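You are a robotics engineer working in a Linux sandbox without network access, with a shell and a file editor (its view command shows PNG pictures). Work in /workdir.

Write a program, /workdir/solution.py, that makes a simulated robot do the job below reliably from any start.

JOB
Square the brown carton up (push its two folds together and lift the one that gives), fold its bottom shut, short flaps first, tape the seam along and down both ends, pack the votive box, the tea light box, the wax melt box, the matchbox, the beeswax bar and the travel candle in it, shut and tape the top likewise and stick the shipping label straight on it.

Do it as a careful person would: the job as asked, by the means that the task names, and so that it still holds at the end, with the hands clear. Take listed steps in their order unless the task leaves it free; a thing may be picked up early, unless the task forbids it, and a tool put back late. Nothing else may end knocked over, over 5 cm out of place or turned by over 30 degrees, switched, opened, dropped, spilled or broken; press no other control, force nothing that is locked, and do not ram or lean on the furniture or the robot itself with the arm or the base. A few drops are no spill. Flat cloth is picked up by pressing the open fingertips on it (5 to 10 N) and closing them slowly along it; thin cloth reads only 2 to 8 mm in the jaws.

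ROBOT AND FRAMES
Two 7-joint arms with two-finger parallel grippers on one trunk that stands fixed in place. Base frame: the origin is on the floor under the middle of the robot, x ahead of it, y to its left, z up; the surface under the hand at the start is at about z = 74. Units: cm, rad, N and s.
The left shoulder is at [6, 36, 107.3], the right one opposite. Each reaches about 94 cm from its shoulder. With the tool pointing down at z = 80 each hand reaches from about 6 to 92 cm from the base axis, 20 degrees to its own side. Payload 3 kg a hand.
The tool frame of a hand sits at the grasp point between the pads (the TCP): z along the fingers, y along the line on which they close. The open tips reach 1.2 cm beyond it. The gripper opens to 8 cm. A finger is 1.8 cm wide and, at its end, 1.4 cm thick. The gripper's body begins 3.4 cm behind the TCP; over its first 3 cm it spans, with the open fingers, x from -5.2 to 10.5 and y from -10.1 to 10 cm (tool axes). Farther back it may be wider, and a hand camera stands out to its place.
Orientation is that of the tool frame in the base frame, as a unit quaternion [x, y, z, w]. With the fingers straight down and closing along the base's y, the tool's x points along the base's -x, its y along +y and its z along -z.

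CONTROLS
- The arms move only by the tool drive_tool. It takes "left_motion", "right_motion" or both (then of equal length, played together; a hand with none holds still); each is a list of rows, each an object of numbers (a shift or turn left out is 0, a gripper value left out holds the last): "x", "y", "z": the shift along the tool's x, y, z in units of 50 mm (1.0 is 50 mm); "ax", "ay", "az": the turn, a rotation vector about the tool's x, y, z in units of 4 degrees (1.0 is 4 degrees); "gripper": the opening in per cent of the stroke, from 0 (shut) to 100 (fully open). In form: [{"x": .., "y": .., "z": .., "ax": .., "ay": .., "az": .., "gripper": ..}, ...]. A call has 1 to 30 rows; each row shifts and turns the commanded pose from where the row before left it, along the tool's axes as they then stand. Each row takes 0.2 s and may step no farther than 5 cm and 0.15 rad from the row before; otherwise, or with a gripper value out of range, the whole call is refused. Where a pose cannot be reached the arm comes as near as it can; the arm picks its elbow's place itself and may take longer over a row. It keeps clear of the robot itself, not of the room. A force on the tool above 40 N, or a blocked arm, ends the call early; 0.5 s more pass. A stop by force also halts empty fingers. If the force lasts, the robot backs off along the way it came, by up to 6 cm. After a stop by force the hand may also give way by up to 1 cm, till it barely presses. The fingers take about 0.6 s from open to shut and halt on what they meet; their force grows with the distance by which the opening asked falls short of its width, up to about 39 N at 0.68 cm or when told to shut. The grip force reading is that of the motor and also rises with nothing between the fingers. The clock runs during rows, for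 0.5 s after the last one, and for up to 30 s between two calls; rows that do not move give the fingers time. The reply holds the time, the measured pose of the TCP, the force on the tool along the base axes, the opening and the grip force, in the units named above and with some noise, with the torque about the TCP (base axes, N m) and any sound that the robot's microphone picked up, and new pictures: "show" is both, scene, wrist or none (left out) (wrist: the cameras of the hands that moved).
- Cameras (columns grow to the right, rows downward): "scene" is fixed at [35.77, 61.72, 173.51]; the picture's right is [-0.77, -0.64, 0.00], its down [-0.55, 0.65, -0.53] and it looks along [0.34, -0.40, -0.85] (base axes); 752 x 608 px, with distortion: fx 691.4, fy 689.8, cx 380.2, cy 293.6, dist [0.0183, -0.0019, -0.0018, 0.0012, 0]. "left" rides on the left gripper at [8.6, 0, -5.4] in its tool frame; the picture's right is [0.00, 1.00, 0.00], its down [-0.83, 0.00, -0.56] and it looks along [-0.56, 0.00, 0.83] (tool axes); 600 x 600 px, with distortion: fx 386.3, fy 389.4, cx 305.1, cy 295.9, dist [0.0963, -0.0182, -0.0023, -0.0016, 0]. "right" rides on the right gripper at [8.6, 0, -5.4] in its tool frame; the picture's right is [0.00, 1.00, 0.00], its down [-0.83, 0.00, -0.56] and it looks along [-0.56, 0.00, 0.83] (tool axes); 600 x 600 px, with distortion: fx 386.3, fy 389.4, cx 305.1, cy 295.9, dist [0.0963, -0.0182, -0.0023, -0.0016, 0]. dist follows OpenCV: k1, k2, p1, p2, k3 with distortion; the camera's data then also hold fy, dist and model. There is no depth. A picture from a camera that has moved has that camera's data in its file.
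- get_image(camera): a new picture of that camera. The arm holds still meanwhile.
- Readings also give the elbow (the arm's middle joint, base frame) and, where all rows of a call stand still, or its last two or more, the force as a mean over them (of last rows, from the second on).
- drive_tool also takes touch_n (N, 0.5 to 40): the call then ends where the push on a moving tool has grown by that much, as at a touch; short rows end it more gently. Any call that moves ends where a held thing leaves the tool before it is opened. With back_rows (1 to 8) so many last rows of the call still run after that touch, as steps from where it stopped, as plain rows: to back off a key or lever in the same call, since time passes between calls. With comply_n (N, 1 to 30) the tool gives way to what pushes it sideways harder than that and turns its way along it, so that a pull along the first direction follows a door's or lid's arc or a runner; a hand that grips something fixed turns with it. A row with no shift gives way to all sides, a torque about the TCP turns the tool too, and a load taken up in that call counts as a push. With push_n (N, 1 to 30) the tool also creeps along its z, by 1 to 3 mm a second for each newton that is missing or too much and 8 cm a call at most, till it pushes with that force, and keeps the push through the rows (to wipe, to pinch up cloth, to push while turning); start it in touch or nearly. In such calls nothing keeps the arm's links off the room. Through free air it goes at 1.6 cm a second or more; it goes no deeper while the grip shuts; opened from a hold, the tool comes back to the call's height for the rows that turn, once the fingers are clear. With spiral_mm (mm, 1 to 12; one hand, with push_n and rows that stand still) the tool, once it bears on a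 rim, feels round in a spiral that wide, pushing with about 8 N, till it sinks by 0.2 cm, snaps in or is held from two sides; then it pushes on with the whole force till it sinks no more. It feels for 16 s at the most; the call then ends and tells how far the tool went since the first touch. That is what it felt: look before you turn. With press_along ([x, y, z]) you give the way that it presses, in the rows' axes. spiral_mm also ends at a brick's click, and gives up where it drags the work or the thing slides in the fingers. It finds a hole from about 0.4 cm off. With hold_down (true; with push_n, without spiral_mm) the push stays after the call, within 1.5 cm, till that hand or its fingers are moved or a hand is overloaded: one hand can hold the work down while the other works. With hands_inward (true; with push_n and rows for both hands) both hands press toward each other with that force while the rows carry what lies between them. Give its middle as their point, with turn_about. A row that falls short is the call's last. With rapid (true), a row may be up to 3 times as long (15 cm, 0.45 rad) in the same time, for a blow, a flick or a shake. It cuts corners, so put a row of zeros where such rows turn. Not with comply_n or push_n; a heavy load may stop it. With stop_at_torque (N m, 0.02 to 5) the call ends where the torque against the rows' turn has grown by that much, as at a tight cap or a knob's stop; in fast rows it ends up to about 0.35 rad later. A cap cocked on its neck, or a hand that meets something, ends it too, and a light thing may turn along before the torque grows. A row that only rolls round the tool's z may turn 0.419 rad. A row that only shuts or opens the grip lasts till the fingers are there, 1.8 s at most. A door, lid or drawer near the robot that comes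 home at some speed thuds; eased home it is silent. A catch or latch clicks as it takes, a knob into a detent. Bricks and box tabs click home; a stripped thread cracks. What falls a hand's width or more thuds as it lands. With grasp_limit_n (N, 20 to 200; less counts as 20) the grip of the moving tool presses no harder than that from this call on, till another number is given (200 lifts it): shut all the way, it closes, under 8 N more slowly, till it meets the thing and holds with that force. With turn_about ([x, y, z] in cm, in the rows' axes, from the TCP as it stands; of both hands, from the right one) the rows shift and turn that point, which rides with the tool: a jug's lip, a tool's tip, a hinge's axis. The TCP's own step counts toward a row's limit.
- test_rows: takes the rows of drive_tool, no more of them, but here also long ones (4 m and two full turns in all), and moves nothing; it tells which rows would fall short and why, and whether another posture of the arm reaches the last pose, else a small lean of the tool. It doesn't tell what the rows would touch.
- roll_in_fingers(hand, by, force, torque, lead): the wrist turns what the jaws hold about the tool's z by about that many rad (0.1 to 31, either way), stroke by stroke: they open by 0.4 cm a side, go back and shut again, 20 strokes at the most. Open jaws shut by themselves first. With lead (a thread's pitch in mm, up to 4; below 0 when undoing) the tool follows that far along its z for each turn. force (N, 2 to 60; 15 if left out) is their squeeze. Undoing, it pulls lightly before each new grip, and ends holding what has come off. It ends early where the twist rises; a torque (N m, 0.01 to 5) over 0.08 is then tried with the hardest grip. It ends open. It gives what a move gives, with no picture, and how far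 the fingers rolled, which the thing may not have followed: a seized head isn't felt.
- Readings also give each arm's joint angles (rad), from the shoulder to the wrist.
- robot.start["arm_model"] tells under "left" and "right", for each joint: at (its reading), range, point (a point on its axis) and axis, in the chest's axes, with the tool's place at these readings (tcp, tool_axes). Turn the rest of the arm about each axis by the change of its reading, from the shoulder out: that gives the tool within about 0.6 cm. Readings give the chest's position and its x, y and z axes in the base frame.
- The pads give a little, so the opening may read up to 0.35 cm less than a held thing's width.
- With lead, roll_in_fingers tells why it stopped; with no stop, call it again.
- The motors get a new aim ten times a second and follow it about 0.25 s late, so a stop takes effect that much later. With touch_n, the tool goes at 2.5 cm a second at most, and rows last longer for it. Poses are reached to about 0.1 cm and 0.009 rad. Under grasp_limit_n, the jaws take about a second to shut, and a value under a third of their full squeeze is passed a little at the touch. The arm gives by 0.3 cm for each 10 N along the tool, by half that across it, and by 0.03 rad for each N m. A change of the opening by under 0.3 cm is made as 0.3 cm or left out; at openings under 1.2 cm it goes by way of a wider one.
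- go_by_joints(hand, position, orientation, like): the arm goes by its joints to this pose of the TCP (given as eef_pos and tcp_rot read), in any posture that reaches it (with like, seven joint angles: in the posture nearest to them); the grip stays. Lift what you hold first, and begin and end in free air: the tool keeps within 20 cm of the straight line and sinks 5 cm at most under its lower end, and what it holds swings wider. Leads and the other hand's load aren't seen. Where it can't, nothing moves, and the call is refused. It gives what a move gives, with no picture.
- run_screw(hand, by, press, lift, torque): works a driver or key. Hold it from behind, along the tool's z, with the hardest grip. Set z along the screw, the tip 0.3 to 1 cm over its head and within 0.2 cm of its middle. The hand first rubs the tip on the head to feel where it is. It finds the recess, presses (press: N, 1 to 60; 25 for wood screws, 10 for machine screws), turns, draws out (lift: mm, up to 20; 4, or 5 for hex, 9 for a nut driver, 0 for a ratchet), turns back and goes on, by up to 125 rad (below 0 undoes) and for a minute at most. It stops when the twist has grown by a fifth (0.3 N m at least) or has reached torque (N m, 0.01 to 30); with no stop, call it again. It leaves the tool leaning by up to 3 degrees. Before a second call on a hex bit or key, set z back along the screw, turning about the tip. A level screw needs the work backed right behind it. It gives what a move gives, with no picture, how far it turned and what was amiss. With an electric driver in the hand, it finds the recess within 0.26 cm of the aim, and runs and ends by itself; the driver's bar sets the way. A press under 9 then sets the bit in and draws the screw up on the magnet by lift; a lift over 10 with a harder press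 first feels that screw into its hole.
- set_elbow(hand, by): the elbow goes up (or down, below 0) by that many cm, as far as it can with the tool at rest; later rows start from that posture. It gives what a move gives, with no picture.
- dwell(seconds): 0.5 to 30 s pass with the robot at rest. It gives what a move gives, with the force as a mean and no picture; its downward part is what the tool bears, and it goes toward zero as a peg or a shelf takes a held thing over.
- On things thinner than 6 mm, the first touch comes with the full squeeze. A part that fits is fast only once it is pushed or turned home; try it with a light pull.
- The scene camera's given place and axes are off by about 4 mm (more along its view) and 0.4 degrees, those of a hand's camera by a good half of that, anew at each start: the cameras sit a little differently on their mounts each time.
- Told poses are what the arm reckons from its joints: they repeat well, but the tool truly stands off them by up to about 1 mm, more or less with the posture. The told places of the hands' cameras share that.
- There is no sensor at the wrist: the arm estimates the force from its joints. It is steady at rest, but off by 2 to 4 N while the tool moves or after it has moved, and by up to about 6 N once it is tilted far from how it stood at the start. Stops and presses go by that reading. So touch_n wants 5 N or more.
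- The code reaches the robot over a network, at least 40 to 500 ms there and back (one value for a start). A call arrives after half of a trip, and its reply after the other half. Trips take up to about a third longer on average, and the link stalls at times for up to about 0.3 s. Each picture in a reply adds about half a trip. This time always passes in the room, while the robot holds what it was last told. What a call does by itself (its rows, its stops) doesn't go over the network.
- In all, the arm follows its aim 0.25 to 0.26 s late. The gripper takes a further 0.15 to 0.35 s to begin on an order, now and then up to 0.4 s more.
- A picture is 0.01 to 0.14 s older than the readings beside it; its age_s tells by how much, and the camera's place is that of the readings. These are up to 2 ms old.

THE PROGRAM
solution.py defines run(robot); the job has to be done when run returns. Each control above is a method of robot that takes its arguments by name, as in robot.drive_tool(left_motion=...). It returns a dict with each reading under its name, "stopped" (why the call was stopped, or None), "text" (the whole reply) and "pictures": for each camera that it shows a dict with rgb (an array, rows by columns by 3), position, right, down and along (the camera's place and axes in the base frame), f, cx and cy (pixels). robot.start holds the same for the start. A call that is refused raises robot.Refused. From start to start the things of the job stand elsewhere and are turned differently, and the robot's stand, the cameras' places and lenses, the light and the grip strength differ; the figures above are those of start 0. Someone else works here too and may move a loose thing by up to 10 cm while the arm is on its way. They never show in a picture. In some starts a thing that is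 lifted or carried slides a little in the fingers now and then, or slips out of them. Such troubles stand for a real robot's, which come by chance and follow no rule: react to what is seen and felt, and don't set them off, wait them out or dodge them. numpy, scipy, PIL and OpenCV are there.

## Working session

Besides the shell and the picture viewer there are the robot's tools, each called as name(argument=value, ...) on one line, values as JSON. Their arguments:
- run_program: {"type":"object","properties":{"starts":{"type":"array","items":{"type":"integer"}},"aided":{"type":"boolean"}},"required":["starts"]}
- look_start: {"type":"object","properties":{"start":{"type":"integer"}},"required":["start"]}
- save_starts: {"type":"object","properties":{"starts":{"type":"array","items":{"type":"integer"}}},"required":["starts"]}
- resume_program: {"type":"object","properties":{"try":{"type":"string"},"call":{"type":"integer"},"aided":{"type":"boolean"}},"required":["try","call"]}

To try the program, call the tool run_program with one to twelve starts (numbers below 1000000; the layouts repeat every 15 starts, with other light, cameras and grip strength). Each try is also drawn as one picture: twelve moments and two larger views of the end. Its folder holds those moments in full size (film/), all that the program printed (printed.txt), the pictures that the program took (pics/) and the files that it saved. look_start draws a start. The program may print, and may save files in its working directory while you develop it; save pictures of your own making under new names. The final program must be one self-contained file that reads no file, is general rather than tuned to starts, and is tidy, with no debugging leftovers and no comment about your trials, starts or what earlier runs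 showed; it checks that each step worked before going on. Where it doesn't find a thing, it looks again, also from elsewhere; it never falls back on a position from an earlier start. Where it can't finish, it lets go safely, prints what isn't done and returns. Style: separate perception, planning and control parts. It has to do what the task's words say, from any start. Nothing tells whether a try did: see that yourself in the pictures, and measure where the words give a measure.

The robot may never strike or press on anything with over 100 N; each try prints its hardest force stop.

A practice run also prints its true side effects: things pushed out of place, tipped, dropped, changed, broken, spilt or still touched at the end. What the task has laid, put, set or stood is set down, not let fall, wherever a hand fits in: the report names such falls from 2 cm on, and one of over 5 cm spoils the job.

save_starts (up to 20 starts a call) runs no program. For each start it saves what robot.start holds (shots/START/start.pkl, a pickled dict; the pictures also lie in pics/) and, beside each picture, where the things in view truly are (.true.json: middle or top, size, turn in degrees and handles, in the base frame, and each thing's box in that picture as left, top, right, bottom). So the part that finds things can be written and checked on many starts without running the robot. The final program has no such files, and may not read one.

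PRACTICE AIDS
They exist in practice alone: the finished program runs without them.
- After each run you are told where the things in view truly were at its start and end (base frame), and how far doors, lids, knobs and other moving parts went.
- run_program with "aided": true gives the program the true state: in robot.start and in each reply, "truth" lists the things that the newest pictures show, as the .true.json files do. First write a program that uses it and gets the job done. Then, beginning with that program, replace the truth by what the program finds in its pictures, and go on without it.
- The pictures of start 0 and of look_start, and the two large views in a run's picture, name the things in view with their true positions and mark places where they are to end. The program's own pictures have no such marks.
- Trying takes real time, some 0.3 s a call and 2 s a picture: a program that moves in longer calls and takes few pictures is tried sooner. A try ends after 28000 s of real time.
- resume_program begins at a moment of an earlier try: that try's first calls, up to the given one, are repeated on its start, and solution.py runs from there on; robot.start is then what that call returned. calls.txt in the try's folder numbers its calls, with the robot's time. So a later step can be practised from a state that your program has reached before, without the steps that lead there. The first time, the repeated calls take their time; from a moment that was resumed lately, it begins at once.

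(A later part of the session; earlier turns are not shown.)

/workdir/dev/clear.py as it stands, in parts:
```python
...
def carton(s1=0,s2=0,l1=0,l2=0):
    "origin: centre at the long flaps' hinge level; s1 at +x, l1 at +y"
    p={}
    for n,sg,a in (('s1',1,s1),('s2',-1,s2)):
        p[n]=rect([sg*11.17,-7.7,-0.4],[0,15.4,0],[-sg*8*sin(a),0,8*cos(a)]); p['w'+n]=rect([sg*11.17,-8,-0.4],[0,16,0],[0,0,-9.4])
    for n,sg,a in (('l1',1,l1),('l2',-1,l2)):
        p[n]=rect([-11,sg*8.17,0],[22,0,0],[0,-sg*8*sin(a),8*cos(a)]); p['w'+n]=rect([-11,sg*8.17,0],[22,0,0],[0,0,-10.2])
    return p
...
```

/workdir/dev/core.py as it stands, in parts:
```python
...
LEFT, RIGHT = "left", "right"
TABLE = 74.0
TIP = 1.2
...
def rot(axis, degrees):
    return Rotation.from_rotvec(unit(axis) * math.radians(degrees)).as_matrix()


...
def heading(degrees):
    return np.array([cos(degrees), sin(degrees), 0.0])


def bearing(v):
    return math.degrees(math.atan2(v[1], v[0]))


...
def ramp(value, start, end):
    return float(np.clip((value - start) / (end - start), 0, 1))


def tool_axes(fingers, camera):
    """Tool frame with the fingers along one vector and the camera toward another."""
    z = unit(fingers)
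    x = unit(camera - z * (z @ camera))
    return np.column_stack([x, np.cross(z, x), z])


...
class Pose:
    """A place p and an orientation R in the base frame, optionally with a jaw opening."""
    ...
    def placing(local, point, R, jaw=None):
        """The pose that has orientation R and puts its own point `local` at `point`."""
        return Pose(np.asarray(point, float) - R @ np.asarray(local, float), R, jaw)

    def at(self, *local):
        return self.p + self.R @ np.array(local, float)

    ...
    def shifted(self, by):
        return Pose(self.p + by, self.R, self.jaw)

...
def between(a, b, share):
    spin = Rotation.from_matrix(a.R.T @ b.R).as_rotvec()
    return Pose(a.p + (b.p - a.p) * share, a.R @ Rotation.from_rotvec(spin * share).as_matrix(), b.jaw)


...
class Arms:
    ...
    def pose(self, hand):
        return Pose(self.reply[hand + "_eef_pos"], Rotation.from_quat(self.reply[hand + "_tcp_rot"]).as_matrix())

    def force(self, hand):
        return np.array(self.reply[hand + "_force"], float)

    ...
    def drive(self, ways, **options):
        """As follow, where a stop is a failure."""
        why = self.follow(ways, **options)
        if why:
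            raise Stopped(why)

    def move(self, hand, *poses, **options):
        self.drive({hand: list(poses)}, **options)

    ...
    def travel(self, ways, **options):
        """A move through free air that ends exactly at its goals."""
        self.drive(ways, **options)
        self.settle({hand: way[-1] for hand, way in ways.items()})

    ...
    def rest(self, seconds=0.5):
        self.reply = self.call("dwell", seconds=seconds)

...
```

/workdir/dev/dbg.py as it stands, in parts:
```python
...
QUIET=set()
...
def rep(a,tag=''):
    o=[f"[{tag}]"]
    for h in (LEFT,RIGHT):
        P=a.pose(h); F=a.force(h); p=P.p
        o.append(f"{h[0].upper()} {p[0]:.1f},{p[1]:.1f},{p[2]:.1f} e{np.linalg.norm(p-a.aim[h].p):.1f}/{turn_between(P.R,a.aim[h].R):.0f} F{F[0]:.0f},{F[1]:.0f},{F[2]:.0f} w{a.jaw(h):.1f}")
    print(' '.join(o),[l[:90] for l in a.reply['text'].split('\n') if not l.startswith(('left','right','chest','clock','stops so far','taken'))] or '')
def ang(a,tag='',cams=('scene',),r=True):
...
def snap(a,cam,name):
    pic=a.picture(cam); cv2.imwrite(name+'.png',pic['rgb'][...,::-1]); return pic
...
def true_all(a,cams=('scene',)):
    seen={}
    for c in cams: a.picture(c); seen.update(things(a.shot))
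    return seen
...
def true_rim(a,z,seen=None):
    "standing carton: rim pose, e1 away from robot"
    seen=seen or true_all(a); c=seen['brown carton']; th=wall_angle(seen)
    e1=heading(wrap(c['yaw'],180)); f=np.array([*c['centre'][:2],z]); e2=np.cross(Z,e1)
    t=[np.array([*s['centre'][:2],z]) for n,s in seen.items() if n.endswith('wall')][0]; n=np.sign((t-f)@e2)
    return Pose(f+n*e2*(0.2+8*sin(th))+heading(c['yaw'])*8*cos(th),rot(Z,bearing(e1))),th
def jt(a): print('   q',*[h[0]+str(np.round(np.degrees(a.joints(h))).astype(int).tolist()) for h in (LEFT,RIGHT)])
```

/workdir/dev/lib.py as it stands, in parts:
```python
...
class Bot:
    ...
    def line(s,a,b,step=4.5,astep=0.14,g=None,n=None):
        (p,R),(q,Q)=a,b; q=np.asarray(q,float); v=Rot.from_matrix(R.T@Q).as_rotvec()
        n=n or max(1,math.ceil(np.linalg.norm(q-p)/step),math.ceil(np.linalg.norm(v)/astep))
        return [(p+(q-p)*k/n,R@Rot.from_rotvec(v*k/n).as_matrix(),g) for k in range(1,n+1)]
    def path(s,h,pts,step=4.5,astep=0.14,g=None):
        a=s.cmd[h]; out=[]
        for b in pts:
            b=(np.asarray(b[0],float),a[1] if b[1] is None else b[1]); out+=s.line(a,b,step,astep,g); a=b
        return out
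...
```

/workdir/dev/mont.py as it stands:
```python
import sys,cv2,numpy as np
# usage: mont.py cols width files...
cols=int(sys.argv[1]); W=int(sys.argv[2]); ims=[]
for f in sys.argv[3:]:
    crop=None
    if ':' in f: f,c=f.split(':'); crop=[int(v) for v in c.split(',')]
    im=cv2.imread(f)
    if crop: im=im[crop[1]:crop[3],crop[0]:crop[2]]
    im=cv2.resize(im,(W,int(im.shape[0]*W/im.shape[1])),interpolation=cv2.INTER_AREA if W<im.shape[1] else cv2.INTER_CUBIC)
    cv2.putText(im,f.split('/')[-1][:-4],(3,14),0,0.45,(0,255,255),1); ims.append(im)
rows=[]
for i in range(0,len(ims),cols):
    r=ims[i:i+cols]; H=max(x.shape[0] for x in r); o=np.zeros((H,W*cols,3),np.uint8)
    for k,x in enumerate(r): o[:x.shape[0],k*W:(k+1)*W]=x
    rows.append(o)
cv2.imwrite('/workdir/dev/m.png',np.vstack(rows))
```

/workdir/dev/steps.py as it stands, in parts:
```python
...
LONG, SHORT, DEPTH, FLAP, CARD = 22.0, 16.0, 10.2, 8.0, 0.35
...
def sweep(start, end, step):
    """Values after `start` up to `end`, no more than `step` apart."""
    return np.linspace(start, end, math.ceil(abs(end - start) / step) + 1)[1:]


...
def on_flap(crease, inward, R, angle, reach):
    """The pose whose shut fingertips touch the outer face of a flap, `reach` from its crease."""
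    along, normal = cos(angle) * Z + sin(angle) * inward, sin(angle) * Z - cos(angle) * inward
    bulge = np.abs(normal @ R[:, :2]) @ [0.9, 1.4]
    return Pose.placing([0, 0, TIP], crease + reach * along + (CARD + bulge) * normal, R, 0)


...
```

View /workdir/dev/m.png

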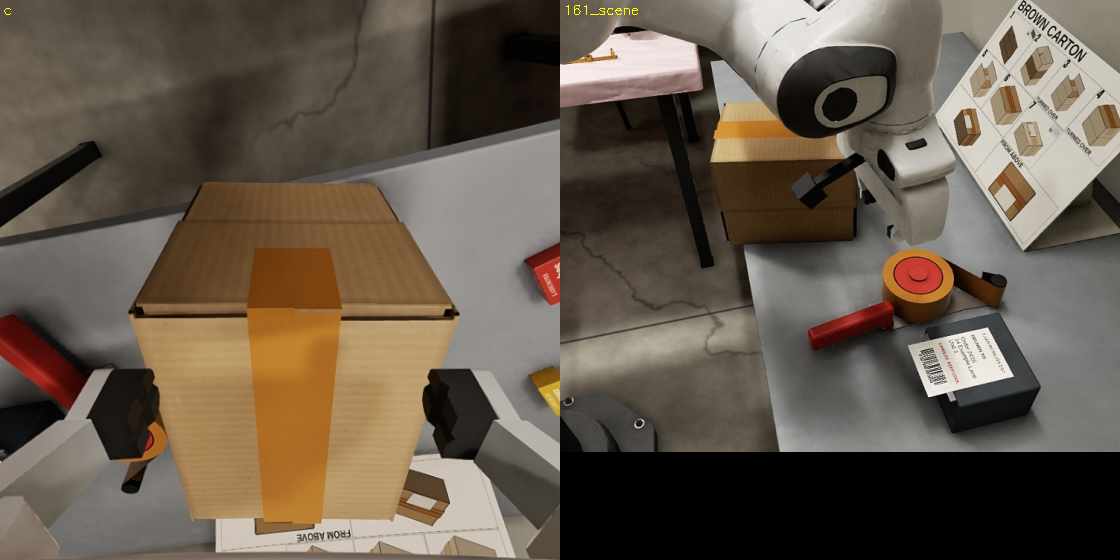

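```bash
cd /workdir
cat >> dev/steps.py <<'E'


def turn_over(arms, top, place):
    """Clamp the long walls, the left fingertips as a pivot, and roll the carton onto its taped bottom at `place`."""
    depth, half = 7.4, SHORT / 2 + CARD
    start = Pose(top.at(0, 0, -depth), top.R)
    end = Pose(place.at(0, 0, depth - 0.1), place.R)

    def hands(axle, roll, gap):
        e1, e2 = axle.R[:, 0], axle.R[:, 1]
        pitch = 57 * ramp(roll, 20, 160) - 35
        edge = math.copysign(0.9, pitch)
        level = rot(e2, roll) @ tool_axes(e2, -Z)
        right = Pose.placing([edge, 0, TIP], axle.p - (half + gap) * e2 + edge * level[:, 0], rot(rot(e2, roll) @ e1, pitch) @ level, 8)
        left = Pose.placing([0.9, 0, TIP], axle.p + (half + gap) * e2, rot(e1, 22) @ tool_axes(-e2, Z), 0)
        return {LEFT: left, RIGHT: right}

    def ways(*stages):
        return {hand: [hands(*stage)[hand] for stage in stages] for hand in (LEFT, RIGHT)}

    ready = hands(start, 0, 3)
    arms.travel({hand: [pose.shifted(14 * Z), pose] for hand, pose in ready.items()}); jt(arms)
    arms.drive(ways((start, 0, -0.45)), step=0.5)
    ang(arms, 'clamped')
    high = [Pose([*axle.p[:2], TABLE + 23], axle.R) for axle in (start, end)]
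    arms.drive(ways((high[0], 0, -0.45)), step=1.5)
    arms.drive(ways(*[(between(*high, roll / 180), roll, -0.45) for roll in sweep(0, 90, 5)]))
    ang(arms, 'half'); jt(arms)
    arms.drive(ways(*[(between(*high, roll / 180), roll, -0.45) for roll in sweep(90, 180, 5)]))
    ang(arms, 'rolled'); jt(arms)
    arms.drive(ways((end.shifted(2 * Z), 180, -0.45)), step=1.5)
    arms.drive(ways((end, 180, -0.45)), step=0.4)
    ang(arms, 'down')
    arms.drive(ways((end, 180, 3)), step=0.6)
    arms.drive(ways((end.shifted(18 * Z), 180, 5)))


def flare_long_flaps(arms, rim, angle):
    e1, e2 = rim.R[:, 0], rim.R[:, 1]

    def touch(hand, bend):
        side = 1 if hand == LEFT else -1
        R = rot(e1, -side * 15) @ tool_axes(-Z, side * e2)
        return on_flap(rim.at(0, side * (SHORT / 2 + CARD), 0), side * e2, R, bend, 6)

    ready = {hand: touch(hand, -8) for hand in (LEFT, RIGHT)}
    arms.travel({hand: [pose.shifted(8 * Z + 8 * pose.R[:, 0] * [1, 1, 0]), pose.shifted(4 * Z)] for hand, pose in ready.items()}); jt(arms)
    arms.drive({hand: [pose] for hand, pose in ready.items()}, step=1.5)
    for a, b in ((-8, 60), (60, 90), (90, angle)):
        arms.drive({hand: [touch(hand, bend) for bend in sweep(a, b, 5)] for hand in ready})
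        ang(arms, b)
    arms.drive({hand: [touch(hand, bend) for bend in sweep(angle, angle - 65, 6)] for hand in ready})
    arms.drive({hand: [arms.aim[hand].shifted(10 * Z)] for hand in ready})
    ang(arms, 'flared')
E
cat > solution.py <<'E'
import sys
sys.path.insert(0,'/workdir/dev')
from steps import *
@guarded
def run(arms):
    QUIET.add('bottom')
    top=Pose([63.1,7.1,92.4],rot(Z,-12)); e1,e2=top.R[:,0],top.R[:,1]
    arms.move(LEFT,Pose([60,22,108],tool_axes(-Z,-X)),Pose([62,30,108],tool_axes(-Z,Y))); jt(arms)
    arms.move(RIGHT,Pose([60,-20,105],tool_axes(-Z,-Y))); jt(arms)
    place=Pose([63,9,74],rot(Z,0))
    turn_over(arms,top,place)
    rim,th=true_rim(arms,84.4); print(rim.p,bearing(rim.R[:,0]))
    e2=Y
    arms.move(LEFT,Pose(arms.aim[LEFT].p+8*Y+8*Z,tool_axes(-Z,-Y)),Pose([60,30,108],tool_axes(-Z,-X)),Pose([60,30,108],tool_axes(-Z,Y)))
    arms.move(RIGHT,Pose(arms.aim[RIGHT].p-8*Y+8*Z,tool_axes(-Z,Y)),Pose([60,-12,108],tool_axes(-Z,-X)),Pose([60,-12,108],tool_axes(-Z,-Y)))
    flare_long_flaps(arms,rim,115)
E
tail -8 runs/044_start1/calls.txt
```

```text
117 275.5 s drive_tool
118 277.1 s drive_tool
119 279.0 s drive_tool
120 280.6 s drive_tool
121 284.1 s drive_tool
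122 284.5 s get_image
123 290.4 s drive_tool
124 290.9 s get_image
```

resume_program(try="044_start1", call=122, aided=true)

```text
start 1: the program ran to its end; ended at 319 s after 13 calls; force stops 1, the hardest at 58 N; side effects: pc carton back bottom is still touched; picture: runs/045_start1/film.png
truly, at the start (base frame, cm): brown carton middle [73.0, 18.0, 74.2], turned -90.0 degrees; votive box middle [73.2, 57.1, 76.1], turned 25.0 degrees; brown carton inside top [68.5, 18.0, 82.3], turned -90.0 degrees; tea light box middle [73.5, 46.4, 75.7], turned -29.0 degrees; wax melt box middle [85.4, 47.4, 75.4], turned -173.0 degrees; matchbox middle [67.3, 34.0, 74.9], turned -155.0 degrees; beeswax bar middle [86.1, 36.8, 75.1], turned -153.0 degrees; travel candle middle [65.2, 56.2, 75.8], turned 12.0 degrees; shipping label middle [77.5, -34.0, 81.5], turned -90.0 degrees; red tape gun middle [73.9, -19.1, 76.9], turned 10.0 degrees; brown carton right bottom flap middle [64.3, -1.0, 74.5], turned to -0.0 degrees (shut 90.0, open 0.0); brown carton right wall middle [73.0, -1.0, 74.5], turned to 2.0 degrees (shut 90.0, open 0.0); brown carton back bottom flap middle [63.9, 2.0, 75.1], turned to 0.0 degrees (shut 90.0, open 0.0); brown carton back wall middle [73.0, 2.0, 75.1], turned to 178.0 degrees (shut 90.0, open 0.0); brown carton right top flap middle [81.7, -1.0, 74.5], turned to -0.0 degrees (shut 90.0, open 0.0); brown carton back top flap middle [82.1, 2.0, 75.1], turned to 0.0 degrees (shut 90.0, open 0.0)
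truly, at the end (base frame, cm): brown carton middle [61.6, 15.9, 87.1], turned 154.0 degrees; brown carton inside top [58.0, 8.5, 91.6], turned 154.0 degrees; tea light box middle [73.5, 46.4, 75.7], turned -29.0 degrees; wax melt box middle [85.4, 47.4, 75.4], turned -173.0 degrees; matchbox middle [67.3, 34.0, 74.9], turned -155.0 degrees; beeswax bar middle [86.1, 36.8, 75.1], turned -153.0 degrees; shipping label middle [77.5, -34.0, 81.5], turned -90.0 degrees; brown carton left bottom flap middle [64.3, 5.5, 91.8], turned to 90.0 degrees (shut 90.0, open 0.0); brown carton front bottom flap middle [59.8, 12.2, 92.2], turned to 90.3 degrees (shut 90.0, open 0.0); brown carton left wall middle [67.9, 3.6, 87.1], turned to 88.9 degrees (shut 90.0, open 0.0); brown carton back bottom flap middle [55.9, 4.9, 92.2], turned to 90.2 degrees (shut 90.0, open 0.0); brown carton back wall middle [54.1, 1.3, 87.1], turned to 91.1 degrees (shut 90.0, open 0.0); brown carton front top flap middle [61.6, 15.8, 78.0], turned to 0.2 degrees (shut 90.0, open 0.0); brown carton right bottom flap middle [51.4, 11.6, 91.8], turned to 90.0 degrees (shut 90.0, open 0.0); brown carton left top flap middle [67.9, 3.6, 78.4], turned to -0.0 degrees (shut 90.0, open 0.0); brown carton right wall middle [47.8, 13.5, 87.1], turned to 88.9 degrees (shut 90.0, open 0.0)
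truly, parts that move: brown carton right bottom flap turns from 90 (shut) to 0 (open) degrees: -0 at the start, -0 to 90 on the way, 90 at the end; brown carton right wall turns from 90 (shut) to 0 (open) degrees: 2 at the start, 2 to 89 on the way, 88.9 at the end; brown carton back bottom flap turns from 90 (shut) to 0 (open) degrees: 0 at the start, 0 to 90.3 on the way, 90.2 at the end; brown carton back wall turns from 90 (shut) to 0 (open) degrees: 178 at the start, 91 to 178 on the way, 91.1 at the end; brown carton right top flap turns from 90 (shut) to 0 (open) degrees: -0 at the start, -0 to 1.2 on the way, 1.2 at the end; brown carton back top flap turns from 90 (shut) to 0 (open) degrees: 0 at the start, 0 to 0.5 on the way, 0.3 at the end; brown carton front bottom flap turns from 90 (shut) to 0 (open) degrees: 90.3 at the start, 90.3 to 90.3 on the way, 90.3 at the end; brown carton left bottom flap turns from 90 (shut) to 0 (open) degrees: 90 at the start, 90 to 90 on the way, 90 at the end
   q l[-70, 11, 80, 114, -12, 64, -75] r[7, 24, 7, 99, -4, 57, 5]
   q l[-70, 11, 80, 114, -12, 64, -75] r[0, 4, 16, 117, -1, 59, -72]
   q l[-32, 52, 37, 100, 41, 63, 48] r[-2, 31, 26, 119, 89, 33, -140]
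[clamped] L 65.2,16.8,84.5 e0.6/1 F-0,12,0 w0.0 R 61.2,-2.6,85.7 e0.5/0 F-0,-10,-2 w8.0 
    C[64.9, 15.1, 87.1] y168 t90
[half] L 64.0,17.4,96.6 e0.1/0 F1,3,-2 w0.0 R 62.6,-1.2,97.6 e0.7/0 F6,-5,12 w7.7 
    C[63.1, 15.7, 87.1] y163 t90 lw=89 rw=89
   q l[-40, 34, 47, 113, 52, 60, 52] r[-10, 35, 29, 111, 92, 69, -55]
[rolled] L 63.0,18.4,96.6 e0.1/0 F-1,2,1 w0.0 R 63.1,-0.3,97.4 e0.2/1 F1,-2,-3 w8.0 
    C[61.6, 15.9, 87.1] y154 t90 lw=89 rw=89
   q l[-43, 30, 49, 118, 59, 56, 50] r[-4, 28, 28, 110, 78, 51, 51]
FAILED stopped in row 6 (right hand): the force on the tool passed its limit at 58 N (the readings are from after the stop); the commanded pose is now the measured one ['run:11', 'turn_over:276']
[fail] L 63.0,18.5,91.0 e0.0/0 F-0,1,-0 w0.0 R 63.4,0.0,93.5 e0.0/0 F0,-3,1 w8.0 ['stopped in row 6 (right hand): the force on the tool passed its limit at 58 N (the reading']
    C[61.6, 15.9, 87.1] y154 t90 lw=89
```

```bash
cd /workdir; ls runs/045_start1/film runs/045_start1/pics; tail -14 runs/045_start1/calls.txt; python3 dev/mont.py 3 420 $(for f in runs/045_start1/film/0[3-8]*; do echo $f:80,40,420,300; done)
```

```text
runs/045_start1/film:
00_196s.png
01_207s.png
02_219s.png
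03_231s.png
04_245s.png
05_259s.png
06_290s.png
07_304s.png
08_311s.png
09_316s.png
10_319s.png
11_319s.png

runs/045_start1/pics:
159_left.json
159_left.png
166_scene.json
166_scene.png
169_scene.json
169_scene.png
171_scene.json
171_scene.png
173_scene.json
173_scene.png
122 285.4 s get_image
123 289.8 s drive_tool
124 293.7 s drive_tool
125 300.0 s drive_tool
126 301.1 s drive_tool
127 303.4 s drive_tool
128 303.8 s get_image
129 306.4 s drive_tool
130 310.9 s drive_tool
131 311.4 s get_image
132 316.0 s drive_tool
133 316.4 s get_image
134 318.5 s drive_tool
135 318.8 s get_image
```

View /workdir/dev/m.png

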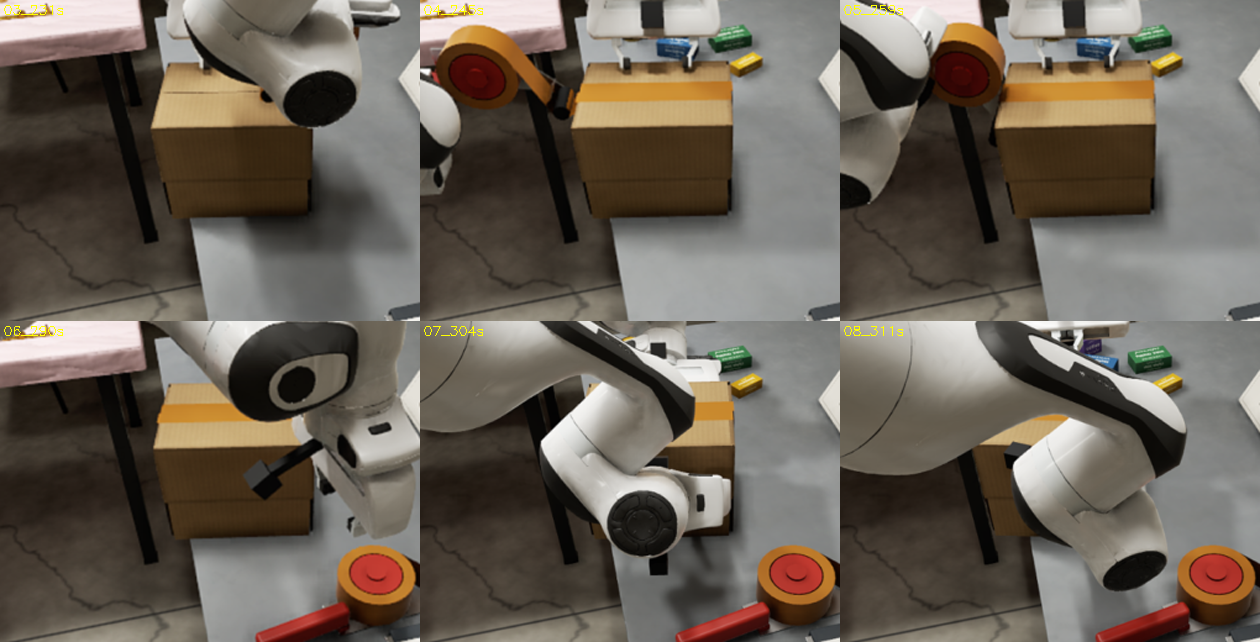

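```bash
cd /workdir; cat > solution.py <<'E'
import sys
sys.path.insert(0,'/workdir/dev')
from steps import *
@guarded
def run(arms):
    QUIET.add('bottom')
    e2=heading(78)
    both=lambda by,sq=0: arms.drive({LEFT:[arms.aim[LEFT].shifted(by-sq*e2)],RIGHT:[arms.aim[RIGHT].shifted(by+sq*e2)]},step=0.5)
    both(0*Z,0.9)
    snap(arms,'left','a'); snap(arms,'right','b')
    for k in range(4):
        both(1.5*Z); ang(arms,k,cams=('scene','left')); print(arms.sounds)
    snap(arms,'left','c'); snap(arms,'right','d')
E
```

```text
(no output)
```

resume_program(try="045_start1", call=128, aided=true)

```text
start 1: the program ran to its end; ended at 318 s after 17 calls; force stops 0; side effects: pc carton is still touched; pc carton back is still touched; picture: runs/046_start1/film.png
truly, at the start (base frame, cm): brown carton middle [73.0, 18.0, 74.2], turned -90.0 degrees; votive box middle [73.2, 57.1, 76.1], turned 25.0 degrees; brown carton inside top [68.5, 18.0, 82.3], turned -90.0 degrees; tea light box middle [73.5, 46.4, 75.7], turned -29.0 degrees; wax melt box middle [85.4, 47.4, 75.4], turned -173.0 degrees; matchbox middle [67.3, 34.0, 74.9], turned -155.0 degrees; beeswax bar middle [86.1, 36.8, 75.1], turned -153.0 degrees; travel candle middle [65.2, 56.2, 75.8], turned 12.0 degrees; shipping label middle [77.5, -34.0, 81.5], turned -90.0 degrees; red tape gun middle [73.9, -19.1, 76.9], turned 10.0 degrees; brown carton right bottom flap middle [64.3, -1.0, 74.5], turned to -0.0 degrees (shut 90.0, open 0.0); brown carton right wall middle [73.0, -1.0, 74.5], turned to 2.0 degrees (shut 90.0, open 0.0); brown carton back bottom flap middle [63.9, 2.0, 75.1], turned to 0.0 degrees (shut 90.0, open 0.0); brown carton back wall middle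 [73.0, 2.0, 75.1], turned to 178.0 degrees (shut 90.0, open 0.0); brown carton right top flap middle [81.7, -1.0, 74.5], turned to -0.0 degrees (shut 90.0, open 0.0); brown carton back top flap middle [82.1, 2.0, 75.1], turned to 0.0 degrees (shut 90.0, open 0.0)
truly, at the end (base frame, cm): brown carton middle [64.9, 15.2, 87.1], turned 168.0 degrees; brown carton inside top [63.1, 7.3, 91.8], turned 168.0 degrees; tea light box middle [73.5, 46.4, 75.7], turned -29.0 degrees; wax melt box middle [85.4, 47.4, 75.4], turned -173.0 degrees; beeswax bar middle [86.1, 36.8, 75.1], turned -153.0 degrees; shipping label middle [77.5, -34.0, 81.5], turned -90.0 degrees; brown carton back wall middle [61.1, -0.8, 87.5], turned to 91.1 degrees (shut 90.0, open 0.0); brown carton back bottom flap middle [62.0, 3.3, 92.4], turned to 90.2 degrees (shut 90.0, open 0.0); brown carton front bottom flap middle [64.0, 11.3, 92.3], turned to 90.2 degrees (shut 90.0, open 0.0); brown carton left bottom flap middle [70.0, 5.8, 92.0], turned to 90.0 degrees (shut 90.0, open 0.0); brown carton front top flap middle [64.8, 15.0, 78.0], turned to 0.3 degrees (shut 90.0, open 0.0); brown carton back top flap middle [61.1, -0.9, 78.3], turned to 0.3 degrees (shut 90.0, open 0.0); brown carton left wall middle [73.9, 4.8, 87.3], turned to 88.9 degrees (shut 90.0, open 0.0); brown carton left top flap middle [73.9, 4.6, 78.6], turned to -0.0 degrees (shut 90.0, open 0.0); brown carton right top flap middle [52.1, 9.4, 78.6], turned to 1.2 degrees (shut 90.0, open 0.0); red tape gun middle [73.9, -19.1, 76.9], turned 10.0 degrees
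truly, parts that move: brown carton right bottom flap turns from 90 (shut) to 0 (open) degrees: -0 at the start, -0 to 90 on the way, 90 at the end; brown carton right wall turns from 90 (shut) to 0 (open) degrees: 2 at the start, 2 to 89 on the way, 88.9 at the end; brown carton back bottom flap turns from 90 (shut) to 0 (open) degrees: 0 at the start, 0 to 90.2 on the way, 90.2 at the end; brown carton back wall turns from 90 (shut) to 0 (open) degrees: 178 at the start, 91 to 178 on the way, 91.1 at the end; brown carton right top flap turns from 90 (shut) to 0 (open) degrees: -0 at the start, -0 to 1.2 on the way, 1.2 at the end; brown carton back top flap turns from 90 (shut) to 0 (open) degrees: 0 at the start, 0 to 0.5 on the way, 0.3 at the end; brown carton front bottom flap turns from 90 (shut) to 0 (open) degrees: 90.3 at the start, 90.2 to 90.3 on the way, 90.2 at the end; brown carton front top flap turns from 90 (shut) to 0 (open) degrees: 1.4 at the start, 0.3 to 1.4 on the way, 0.3 at the end
[0] L 65.4,16.8,86.0 e1.0/1 F5,22,-1 w0.0 R 61.6,-2.5,87.1 e0.8/0 F-3,-22,-1 w8.0 
    C[64.9, 15.2, 87.1] y168 t89 lw=89
[]
[1] L 65.4,16.8,87.5 e1.0/1 F5,24,-2 w0.0 R 61.5,-2.5,88.6 e0.8/0 F-4,-25,0 w8.0 
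    C[64.9, 15.2, 87.1] y167 t89 lw=89
[]
[2] L 65.4,16.8,89.0 e1.0/1 F5,24,-3 w0.0 R 61.5,-2.5,90.2 e0.8/0 F-4,-23,-0 w8.0 
    C[64.9, 15.2, 87.1] y168 t89 lw=89
[]
[3] L 65.4,16.8,90.5 e1.0/1 F3,24,-2 w0.0 R 61.6,-2.5,91.7 e0.8/1 F-5,-24,-1 w8.0 
    C[64.9, 15.2, 87.1] y168 t89 lw=89
[]
```

```bash
cd /workdir; r=runs/046_start1; python3 dev/mont.py 4 330 $r/a.png $r/c.png $r/b.png $r/d.png
```

```text
(no output)
```

View /workdir/dev/m.png

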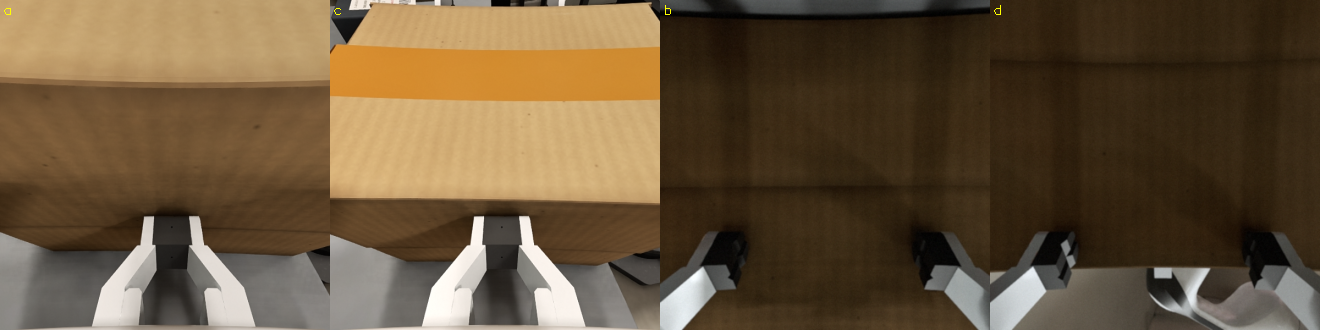

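```bash
cd /workdir; cat > solution.py <<'E'
import sys
sys.path.insert(0,'/workdir/dev')
from steps import *
@guarded
def run(arms):
    QUIET.add('bottom')
    top=Pose([63.1,7.1,92.4],rot(Z,-12)); e1,e2=top.R[:,0],top.R[:,1]
    both=lambda by,sq=0,step=0.5: arms.drive({LEFT:[arms.aim[LEFT].shifted(by-sq*e2)],RIGHT:[arms.aim[RIGHT].shifted(by+sq*e2)]},step=step)
    def st(tag):
        rep(arms,tag); s=true_all(arms,('scene','left')); print('    ',[(n[13:],t['centre']) for n,t in s.items() if n in('brown carton','brown carton back wall','brown carton left wall')],arms.sounds)
    both(0*Z,0.9)
    both(1.5*Z,step=0.05); st('slow')
    arms.rest(3); st('rest')
    both(-1.5*Z,step=0.3); both(0*Z,-2)
    def flat(gap,z): return {LEFT:[Pose.placing([0,0,TIP],top.at(0,8.35+gap,z),tool_axes(-e2,Z),0)],RIGHT:[Pose.placing([0,0,TIP],top.at(0,-8.35-gap,z),tool_axes(e2,-Z),8)]}
    arms.travel(flat(2,-3)); arms.drive(flat(-0.6,-3),step=0.5); st('flat')
    arms.drive(flat(-0.6,-1.5),step=0.3); st('lift')
    arms.rest(3); st('rest')
    arms.drive(flat(-0.6,-3),step=0.3); arms.drive(flat(2,-3),step=0.5); arms.drive(flat(0,-3),step=0.5)
    arms.drive({h:[arms.aim[h]]*6+[arms.aim[h].shifted(1.5*Z)] for h in (LEFT,RIGHT)},step=0.3,push_n=20,hands_inward=True); st('inward')
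    arms.rest(3); st('rest')
E
```

```text
(no output)
```

resume_program(try="045_start1", call=128, aided=true)

```text
start 1: the program ran to its end; ended at 350 s after 29 calls; force stops 0; side effects: pc carton is still touched; pc carton back is still touched; picture: runs/047_start1/film.png
truly, at the start (base frame, cm): brown carton middle [73.0, 18.0, 74.2], turned -90.0 degrees; votive box middle [73.2, 57.1, 76.1], turned 25.0 degrees; brown carton inside top [68.5, 18.0, 82.3], turned -90.0 degrees; tea light box middle [73.5, 46.4, 75.7], turned -29.0 degrees; wax melt box middle [85.4, 47.4, 75.4], turned -173.0 degrees; matchbox middle [67.3, 34.0, 74.9], turned -155.0 degrees; beeswax bar middle [86.1, 36.8, 75.1], turned -153.0 degrees; travel candle middle [65.2, 56.2, 75.8], turned 12.0 degrees; shipping label middle [77.5, -34.0, 81.5], turned -90.0 degrees; red tape gun middle [73.9, -19.1, 76.9], turned 10.0 degrees; brown carton right bottom flap middle [64.3, -1.0, 74.5], turned to -0.0 degrees (shut 90.0, open 0.0); brown carton right wall middle [73.0, -1.0, 74.5], turned to 2.0 degrees (shut 90.0, open 0.0); brown carton back bottom flap middle [63.9, 2.0, 75.1], turned to 0.0 degrees (shut 90.0, open 0.0); brown carton back wall middle [73.0, 2.0, 75.1], turned to 178.0 degrees (shut 90.0, open 0.0); brown carton right top flap middle [81.7, -1.0, 74.5], turned to -0.0 degrees (shut 90.0, open 0.0); brown carton back top flap middle [82.1, 2.0, 75.1], turned to 0.0 degrees (shut 90.0, open 0.0)
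truly, at the end (base frame, cm): brown carton middle [65.0, 15.2, 88.5], turned 168.0 degrees; brown carton inside top [63.3, 7.2, 93.0], turned 168.0 degrees; wax melt box middle [85.4, 47.4, 75.4], turned -173.0 degrees; beeswax bar middle [86.1, 36.8, 75.1], turned -153.0 degrees; shipping label middle [77.5, -34.0, 81.5], turned -90.0 degrees; brown carton back wall middle [61.4, -0.8, 88.5], turned to 91.1 degrees (shut 90.0, open 0.0); brown carton back bottom flap middle [62.2, 3.2, 93.6], turned to 90.1 degrees (shut 90.0, open 0.0); brown carton front bottom flap middle [64.1, 11.2, 93.6], turned to 90.2 degrees (shut 90.0, open 0.0); brown carton front top flap middle [65.0, 15.2, 79.4], turned to 0.8 degrees (shut 90.0, open 0.0); brown carton back top flap middle [61.4, -0.7, 79.3], turned to 0.2 degrees (shut 90.0, open 0.0); brown carton left bottom flap middle [70.2, 5.8, 93.2], turned to 89.9 degrees (shut 90.0, open 0.0); brown carton right bottom flap middle [56.2, 8.6, 93.2], turned to 89.9 degrees (shut 90.0, open 0.0); brown carton left wall middle [74.1, 5.0, 88.5], turned to 88.9 degrees (shut 90.0, open 0.0); brown carton right wall middle [52.2, 9.5, 88.5], turned to 88.9 degrees (shut 90.0, open 0.0); red tape gun middle [73.9, -19.1, 76.9], turned 10.0 degrees; label feeder middle [80.1, -34.0, 77.7], turned -90.0 degrees
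truly, parts that move: brown carton right bottom flap turns from 90 (shut) to 0 (open) degrees: -0 at the start, -0 to 90 on the way, 89.9 at the end; brown carton right wall turns from 90 (shut) to 0 (open) degrees: 2 at the start, 2 to 88.9 on the way, 88.9 at the end; brown carton back bottom flap turns from 90 (shut) to 0 (open) degrees: 0 at the start, 0 to 90.2 on the way, 90.1 at the end; brown carton back wall turns from 90 (shut) to 0 (open) degrees: 178 at the start, 91.1 to 178 on the way, 91.1 at the end; brown carton right top flap turns from 90 (shut) to 0 (open) degrees: -0 at the start, -0 to 1.2 on the way, 1.2 at the end; brown carton back top flap turns from 90 (shut) to 0 (open) degrees: 0 at the start, 0 to 0.6 on the way, 0.2 at the end; brown carton front top flap turns from 90 (shut) to 0 (open) degrees: 1 at the start, 0.5 to 1 on the way, 0.8 at the end; brown carton front bottom flap turns from 90 (shut) to 0 (open) degrees: 90.3 at the start, 90.2 to 90.3 on the way, 90.2 at the end
[slow] L 65.3,16.8,86.2 e1.0/1 F5,24,-2 w0.0 R 61.5,-2.5,87.1 e0.8/0 F-5,-24,-1 w8.0 
     [('', [64.9, 15.2, 87.1]), ('back wall', [61.1, -0.7, 87.4]), ('left wall', [73.9, 4.8, 87.3])] []
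[rest] L 65.3,16.8,86.2 e0.9/1 F5,24,-2 w0.0 R 61.5,-2.5,87.1 e0.8/0 F-5,-24,-1 w8.0 
     [('', [64.9, 15.2, 87.1]), ('back wall', [61.1, -0.7, 87.4]), ('left wall', [73.9, 4.8, 87.3])] []
[flat] L 65.2,16.6,89.4 e0.8/0 F-1,17,1 w0.0 R 61.2,-2.2,89.4 e0.6/0 F-4,-16,2 w8.0 
     [('', [64.9, 15.2, 87.1]), ('back wall', [61.3, -0.8, 87.1]), ('left wall', [74.0, 4.9, 87.1])] []
[lift] L 65.2,16.6,90.8 e0.8/1 F1,12,-5 w0.0 R 61.3,-2.2,90.8 e0.6/0 F-4,-14,-3 w8.0 
     [('', [64.9, 15.2, 88.5]), ('back wall', [61.3, -0.8, 88.5]), ('left wall', [74.1, 4.9, 88.5])] []
[rest] L 65.2,16.6,90.8 e0.8/0 F1,12,-5 w0.0 R 61.3,-2.2,90.8 e0.6/0 F-5,-14,-3 w8.0 
     [('', [64.9, 15.2, 88.5]), ('back wall', [61.3, -0.8, 88.5]), ('left wall', [74.1, 4.9, 88.5])] []
[inward] L 65.3,16.6,90.7 e0.0/0 F3,19,-4 w0.0 R 61.3,-2.2,90.7 e0.0/0 F-4,-19,-4 w8.0 
     [('', [65.0, 15.2, 88.5]), ('back wall', [61.4, -0.8, 88.5]), ('left wall', [74.1, 5.0, 88.5])] []
[rest] L 65.2,16.6,90.7 e0.1/0 F3,18,-6 w0.0 R 61.3,-2.2,90.7 e0.0/0 F-4,-19,-4 w8.0 
     [('', [65.0, 15.2, 88.5]), ('back wall', [61.4, -0.8, 88.5]), ('left wall', [74.1, 5.0, 88.5])] []
```

```bash
cd /workdir
cat > solution.py <<'E'
import sys
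sys.path.insert(0,'/workdir/dev')
from steps import *
@guarded
def run(arms):
    QUIET.add('bottom')
    top=Pose([63.1,7.1,92.4],rot(Z,-12)); e1,e2=top.R[:,0],top.R[:,1]
    both=lambda by,sq=0,step=0.5: arms.drive({LEFT:[arms.aim[LEFT].shifted(by-sq*e2)],RIGHT:[arms.aim[RIGHT].shifted(by+sq*e2)]},step=step)
    def st(tag):
        s=true_all(arms,('scene','left')); print(tag,np.round([arms.force(h)@e2 for h in (LEFT,RIGHT)]),[(n[13:],t['centre'][2]) for n,t in s.items() if n in('brown carton','brown carton back wall','brown carton left wall')],arms.sounds)
    both(0*Z,-2)
    def flat(gap,z,pl,pr,jl): return {LEFT:[Pose.placing([0.9,0,TIP],top.at(0,8.35+gap,z),rot(e1,pl)@tool_axes(-e2,Z),jl)],RIGHT:[Pose.placing([-0.9,0,TIP],top.at(0,-8.35-gap,z),rot(e1,-pr)@tool_axes(e2,-Z),8)]}
    for c in ((6,6,0),(12,12,0),(18,18,0),(30,0,0),(30,0,8),(0,30,0)):
        arms.travel(flat(2,-3,*c)); arms.drive(flat(-0.6,-3,*c),step=0.5)
        arms.drive(flat(-0.6,-1.5,*c),step=0.3); st(c)
        arms.drive(flat(-0.6,-3,*c),step=0.3); arms.drive(flat(2,-3,*c),step=0.5)
E
```

```text
(no output)
```

resume_program(try="045_start1", call=128, aided=true)

```text
start 1: the program ran to its end; ended at 371 s after 44 calls; force stops 0; side effects: none; picture: runs/048_start1/film.png
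truly, at the start (base frame, cm): brown carton middle [73.0, 18.0, 74.2], turned -90.0 degrees; votive box middle [73.2, 57.1, 76.1], turned 25.0 degrees; brown carton inside top [68.5, 18.0, 82.3], turned -90.0 degrees; tea light box middle [73.5, 46.4, 75.7], turned -29.0 degrees; wax melt box middle [85.4, 47.4, 75.4], turned -173.0 degrees; matchbox middle [67.3, 34.0, 74.9], turned -155.0 degrees; beeswax bar middle [86.1, 36.8, 75.1], turned -153.0 degrees; travel candle middle [65.2, 56.2, 75.8], turned 12.0 degrees; shipping label middle [77.5, -34.0, 81.5], turned -90.0 degrees; red tape gun middle [73.9, -19.1, 76.9], turned 10.0 degrees; brown carton right bottom flap middle [64.3, -1.0, 74.5], turned to -0.0 degrees (shut 90.0, open 0.0); brown carton right wall middle [73.0, -1.0, 74.5], turned to 2.0 degrees (shut 90.0, open 0.0); brown carton back bottom flap middle [63.9, 2.0, 75.1], turned to 0.0 degrees (shut 90.0, open 0.0); brown carton back wall middle [73.0, 2.0, 75.1], turned to 178.0 degrees (shut 90.0, open 0.0); brown carton right top flap middle [81.7, -1.0, 74.5], turned to -0.0 degrees (shut 90.0, open 0.0); brown carton back top flap middle [82.1, 2.0, 75.1], turned to 0.0 degrees (shut 90.0, open 0.0)
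truly, at the end (base frame, cm): brown carton middle [64.8, 15.1, 87.1], turned 168.0 degrees; wax melt box middle [85.4, 47.4, 75.4], turned -173.0 degrees; beeswax bar middle [86.1, 36.8, 75.1], turned -153.0 degrees; shipping label middle [77.5, -34.0, 81.5], turned -90.0 degrees; brown carton back wall middle [61.2, -0.9, 87.1], turned to 91.1 degrees (shut 90.0, open 0.0); brown carton front bottom flap middle [64.0, 11.1, 92.2], turned to 90.2 degrees (shut 90.0, open 0.0); brown carton back bottom flap middle [62.0, 3.1, 92.2], turned to 90.1 degrees (shut 90.0, open 0.0); brown carton front top flap middle [64.8, 15.0, 78.0], turned to 0.5 degrees (shut 90.0, open 0.0); brown carton back top flap middle [61.2, -0.9, 78.0], turned to -0.4 degrees (shut 90.0, open 0.0); brown carton left bottom flap middle [70.0, 5.7, 91.8], turned to 89.9 degrees (shut 90.0, open 0.0); brown carton left wall middle [73.9, 4.8, 87.1], turned to 88.9 degrees (shut 90.0, open 0.0); brown carton left top flap middle [73.9, 4.8, 78.4], turned to -0.0 degrees (shut 90.0, open 0.0); red tape gun middle [73.9, -19.1, 76.9], turned 10.0 degrees; label feeder middle [80.1, -34.0, 77.7], turned -90.0 degrees; leaflet middle [108.9, 8.0, 87.3], turned -90.0 degrees
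truly, parts that move: brown carton right bottom flap turns from 90 (shut) to 0 (open) degrees: -0 at the start, -0 to 90 on the way, 89.9 at the end; brown carton right wall turns from 90 (shut) to 0 (open) degrees: 2 at the start, 2 to 88.9 on the way, 88.9 at the end; brown carton back bottom flap turns from 90 (shut) to 0 (open) degrees: 0 at the start, 0 to 90.2 on the way, 90.1 at the end; brown carton back wall turns from 90 (shut) to 0 (open) degrees: 178 at the start, 91.1 to 178 on the way, 91.1 at the end; brown carton right top flap turns from 90 (shut) to 0 (open) degrees: -0 at the start, -0 to 1.2 on the way, 1.2 at the end; brown carton back top flap turns from 90 (shut) to 0 (open) degrees: 0 at the start, -0.4 to 0.3 on the way, -0.4 at the end; brown carton front top flap turns from 90 (shut) to 0 (open) degrees: 1 at the start, 0.5 to 1 on the way, 0.5 at the end; brown carton front bottom flap turns from 90 (shut) to 0 (open) degrees: 90.3 at the start, 90.2 to 90.3 on the way, 90.2 at the end
(6, 6, 0) [ 13. -15.] [('', 88.5), ('back wall', 88.5), ('left wall', 88.5)] []
(12, 12, 0) [ 16. -16.] [('', 88.5), ('back wall', 88.5), ('left wall', 88.5)] []
(18, 18, 0) [ 13. -14.] [('', 87.1), ('back wall', 87.1), ('left wall', 87.1)] []
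(30, 0, 0) [ 13. -15.] [('', 88.5), ('back wall', 88.5), ('left wall', 88.5)] []
(30, 0, 8) [ 14. -16.] [('', 88.6), ('back wall', 88.5), ('left wall', 88.6)] []
(0, 30, 0) [ 13. -14.] [('', 88.5), ('back wall', 88.5), ('left wall', 88.5)] []
```

```bash
cd /workdir
cat > dev/layouts.py <<'E'
import json,glob,numpy as np,cv2,math
def truth(k):
    T={}
    for f in glob.glob(f'/workdir/shots/{k}/**/*.true.json',recursive=True):
        d=json.load(open(f)); 
        for t in (d['things'] if isinstance(d,dict) else d): T[t['name']]=t
    return T
if __name__=='__main__':
    S=2.6; tiles=[]
    col={'votive':(160,40,140),'tea':(200,110,20),'wax':(40,150,40),'matchbox':(30,30,220),'beeswax':(0,220,240),'travel':(60,160,200),'red':(0,90,255),'label':(60,60,60),'shipping':(255,255,255),'leaflet':(230,230,230)}
    for k in range(15):
        im=np.full((int(75*S),int(135*S),3),170,np.uint8); P=lambda x,y:(int((78-y)*S),int((120-x)*S))
        for y in range(-50,80,10): cv2.line(im,P(45,y),P(120,y),(150,150,150) if y else (90,90,90),1)
        for x in range(50,120,10): cv2.line(im,P(x,-57),P(x,78),(150,150,150),1)
        T=truth(k)
        def box(c,yaw,u0,u1,v0,v1,color,th=-1):
            a=math.radians(yaw); u=np.array([math.cos(a),math.sin(a)]); v=np.array([-u[1],u[0]])
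            cv2.drawContours(im,[np.array([P(*(np.array(c[:2])+u*p+v*q)) for p,q in((u0,v0),(u1,v0),(u1,v1),(u0,v1))])],0,color,th)
        c=T['brown carton']; box(c['centre'],c['yaw'],-11,27,-13.1,13.1,(90,130,170),1)
        for n,t in T.items():
            w=n.split()[0]
            if w=='red':
                box(t['centre'],t['yaw'],-15.3,-2.3,-2.8,-0.6,col[w]); box(t['centre'],t['yaw'],-1.5,9.1,-4.4,6.2,col[w]); box(t['centre'],t['yaw'],9,15.3,-6.2,-2,col[w])
            elif w in col and 'size' in t: s=t['size']; box(t['centre'],t['yaw'],-s[0]/2,s[0]/2,-s[1]/2,s[1]/2,col[w])
        cv2.putText(im,str(k),(3,14),0,0.5,(0,0,0),1); tiles.append(im)
    tiles.append(np.zeros_like(im))
    cv2.imwrite('/workdir/dev/m.png',np.vstack([np.hstack(tiles[i:i+4]) for i in range(0,16,4)]))
E
python3 dev/layouts.py; ls shots/1; python3 -c "
import sys; sys.path.insert(0,'dev')
from layouts import *
for k in range(15):
    T=truth(k); print(k,[n for n in ('votive box','tea light box','wax melt box','matchbox','beeswax bar','travel candle','red tape gun','label feeder','shipping label','leaflet') if n not in T], T.get('leaflet',{}).get('centre'),T.get('leaflet',{}).get('size'))
" | cut -c1-150
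```

```text
pics
start.pkl
0 ['label feeder', 'leaflet'] None None
1 ['label feeder', 'leaflet'] None None
2 ['label feeder', 'leaflet'] None None
3 ['label feeder', 'leaflet'] None None
4 ['label feeder', 'leaflet'] None None
5 ['label feeder', 'leaflet'] None None
6 ['label feeder', 'leaflet'] None None
7 ['label feeder', 'leaflet'] None None
8 ['red tape gun', 'label feeder', 'leaflet'] None None
9 ['red tape gun', 'label feeder', 'leaflet'] None None
10 ['leaflet'] None None
11 ['label feeder', 'leaflet'] None None
12 ['red tape gun', 'label feeder', 'leaflet'] None None
13 ['red tape gun', 'label feeder', 'leaflet'] None None
14 ['red tape gun', 'label feeder', 'leaflet'] None None
```

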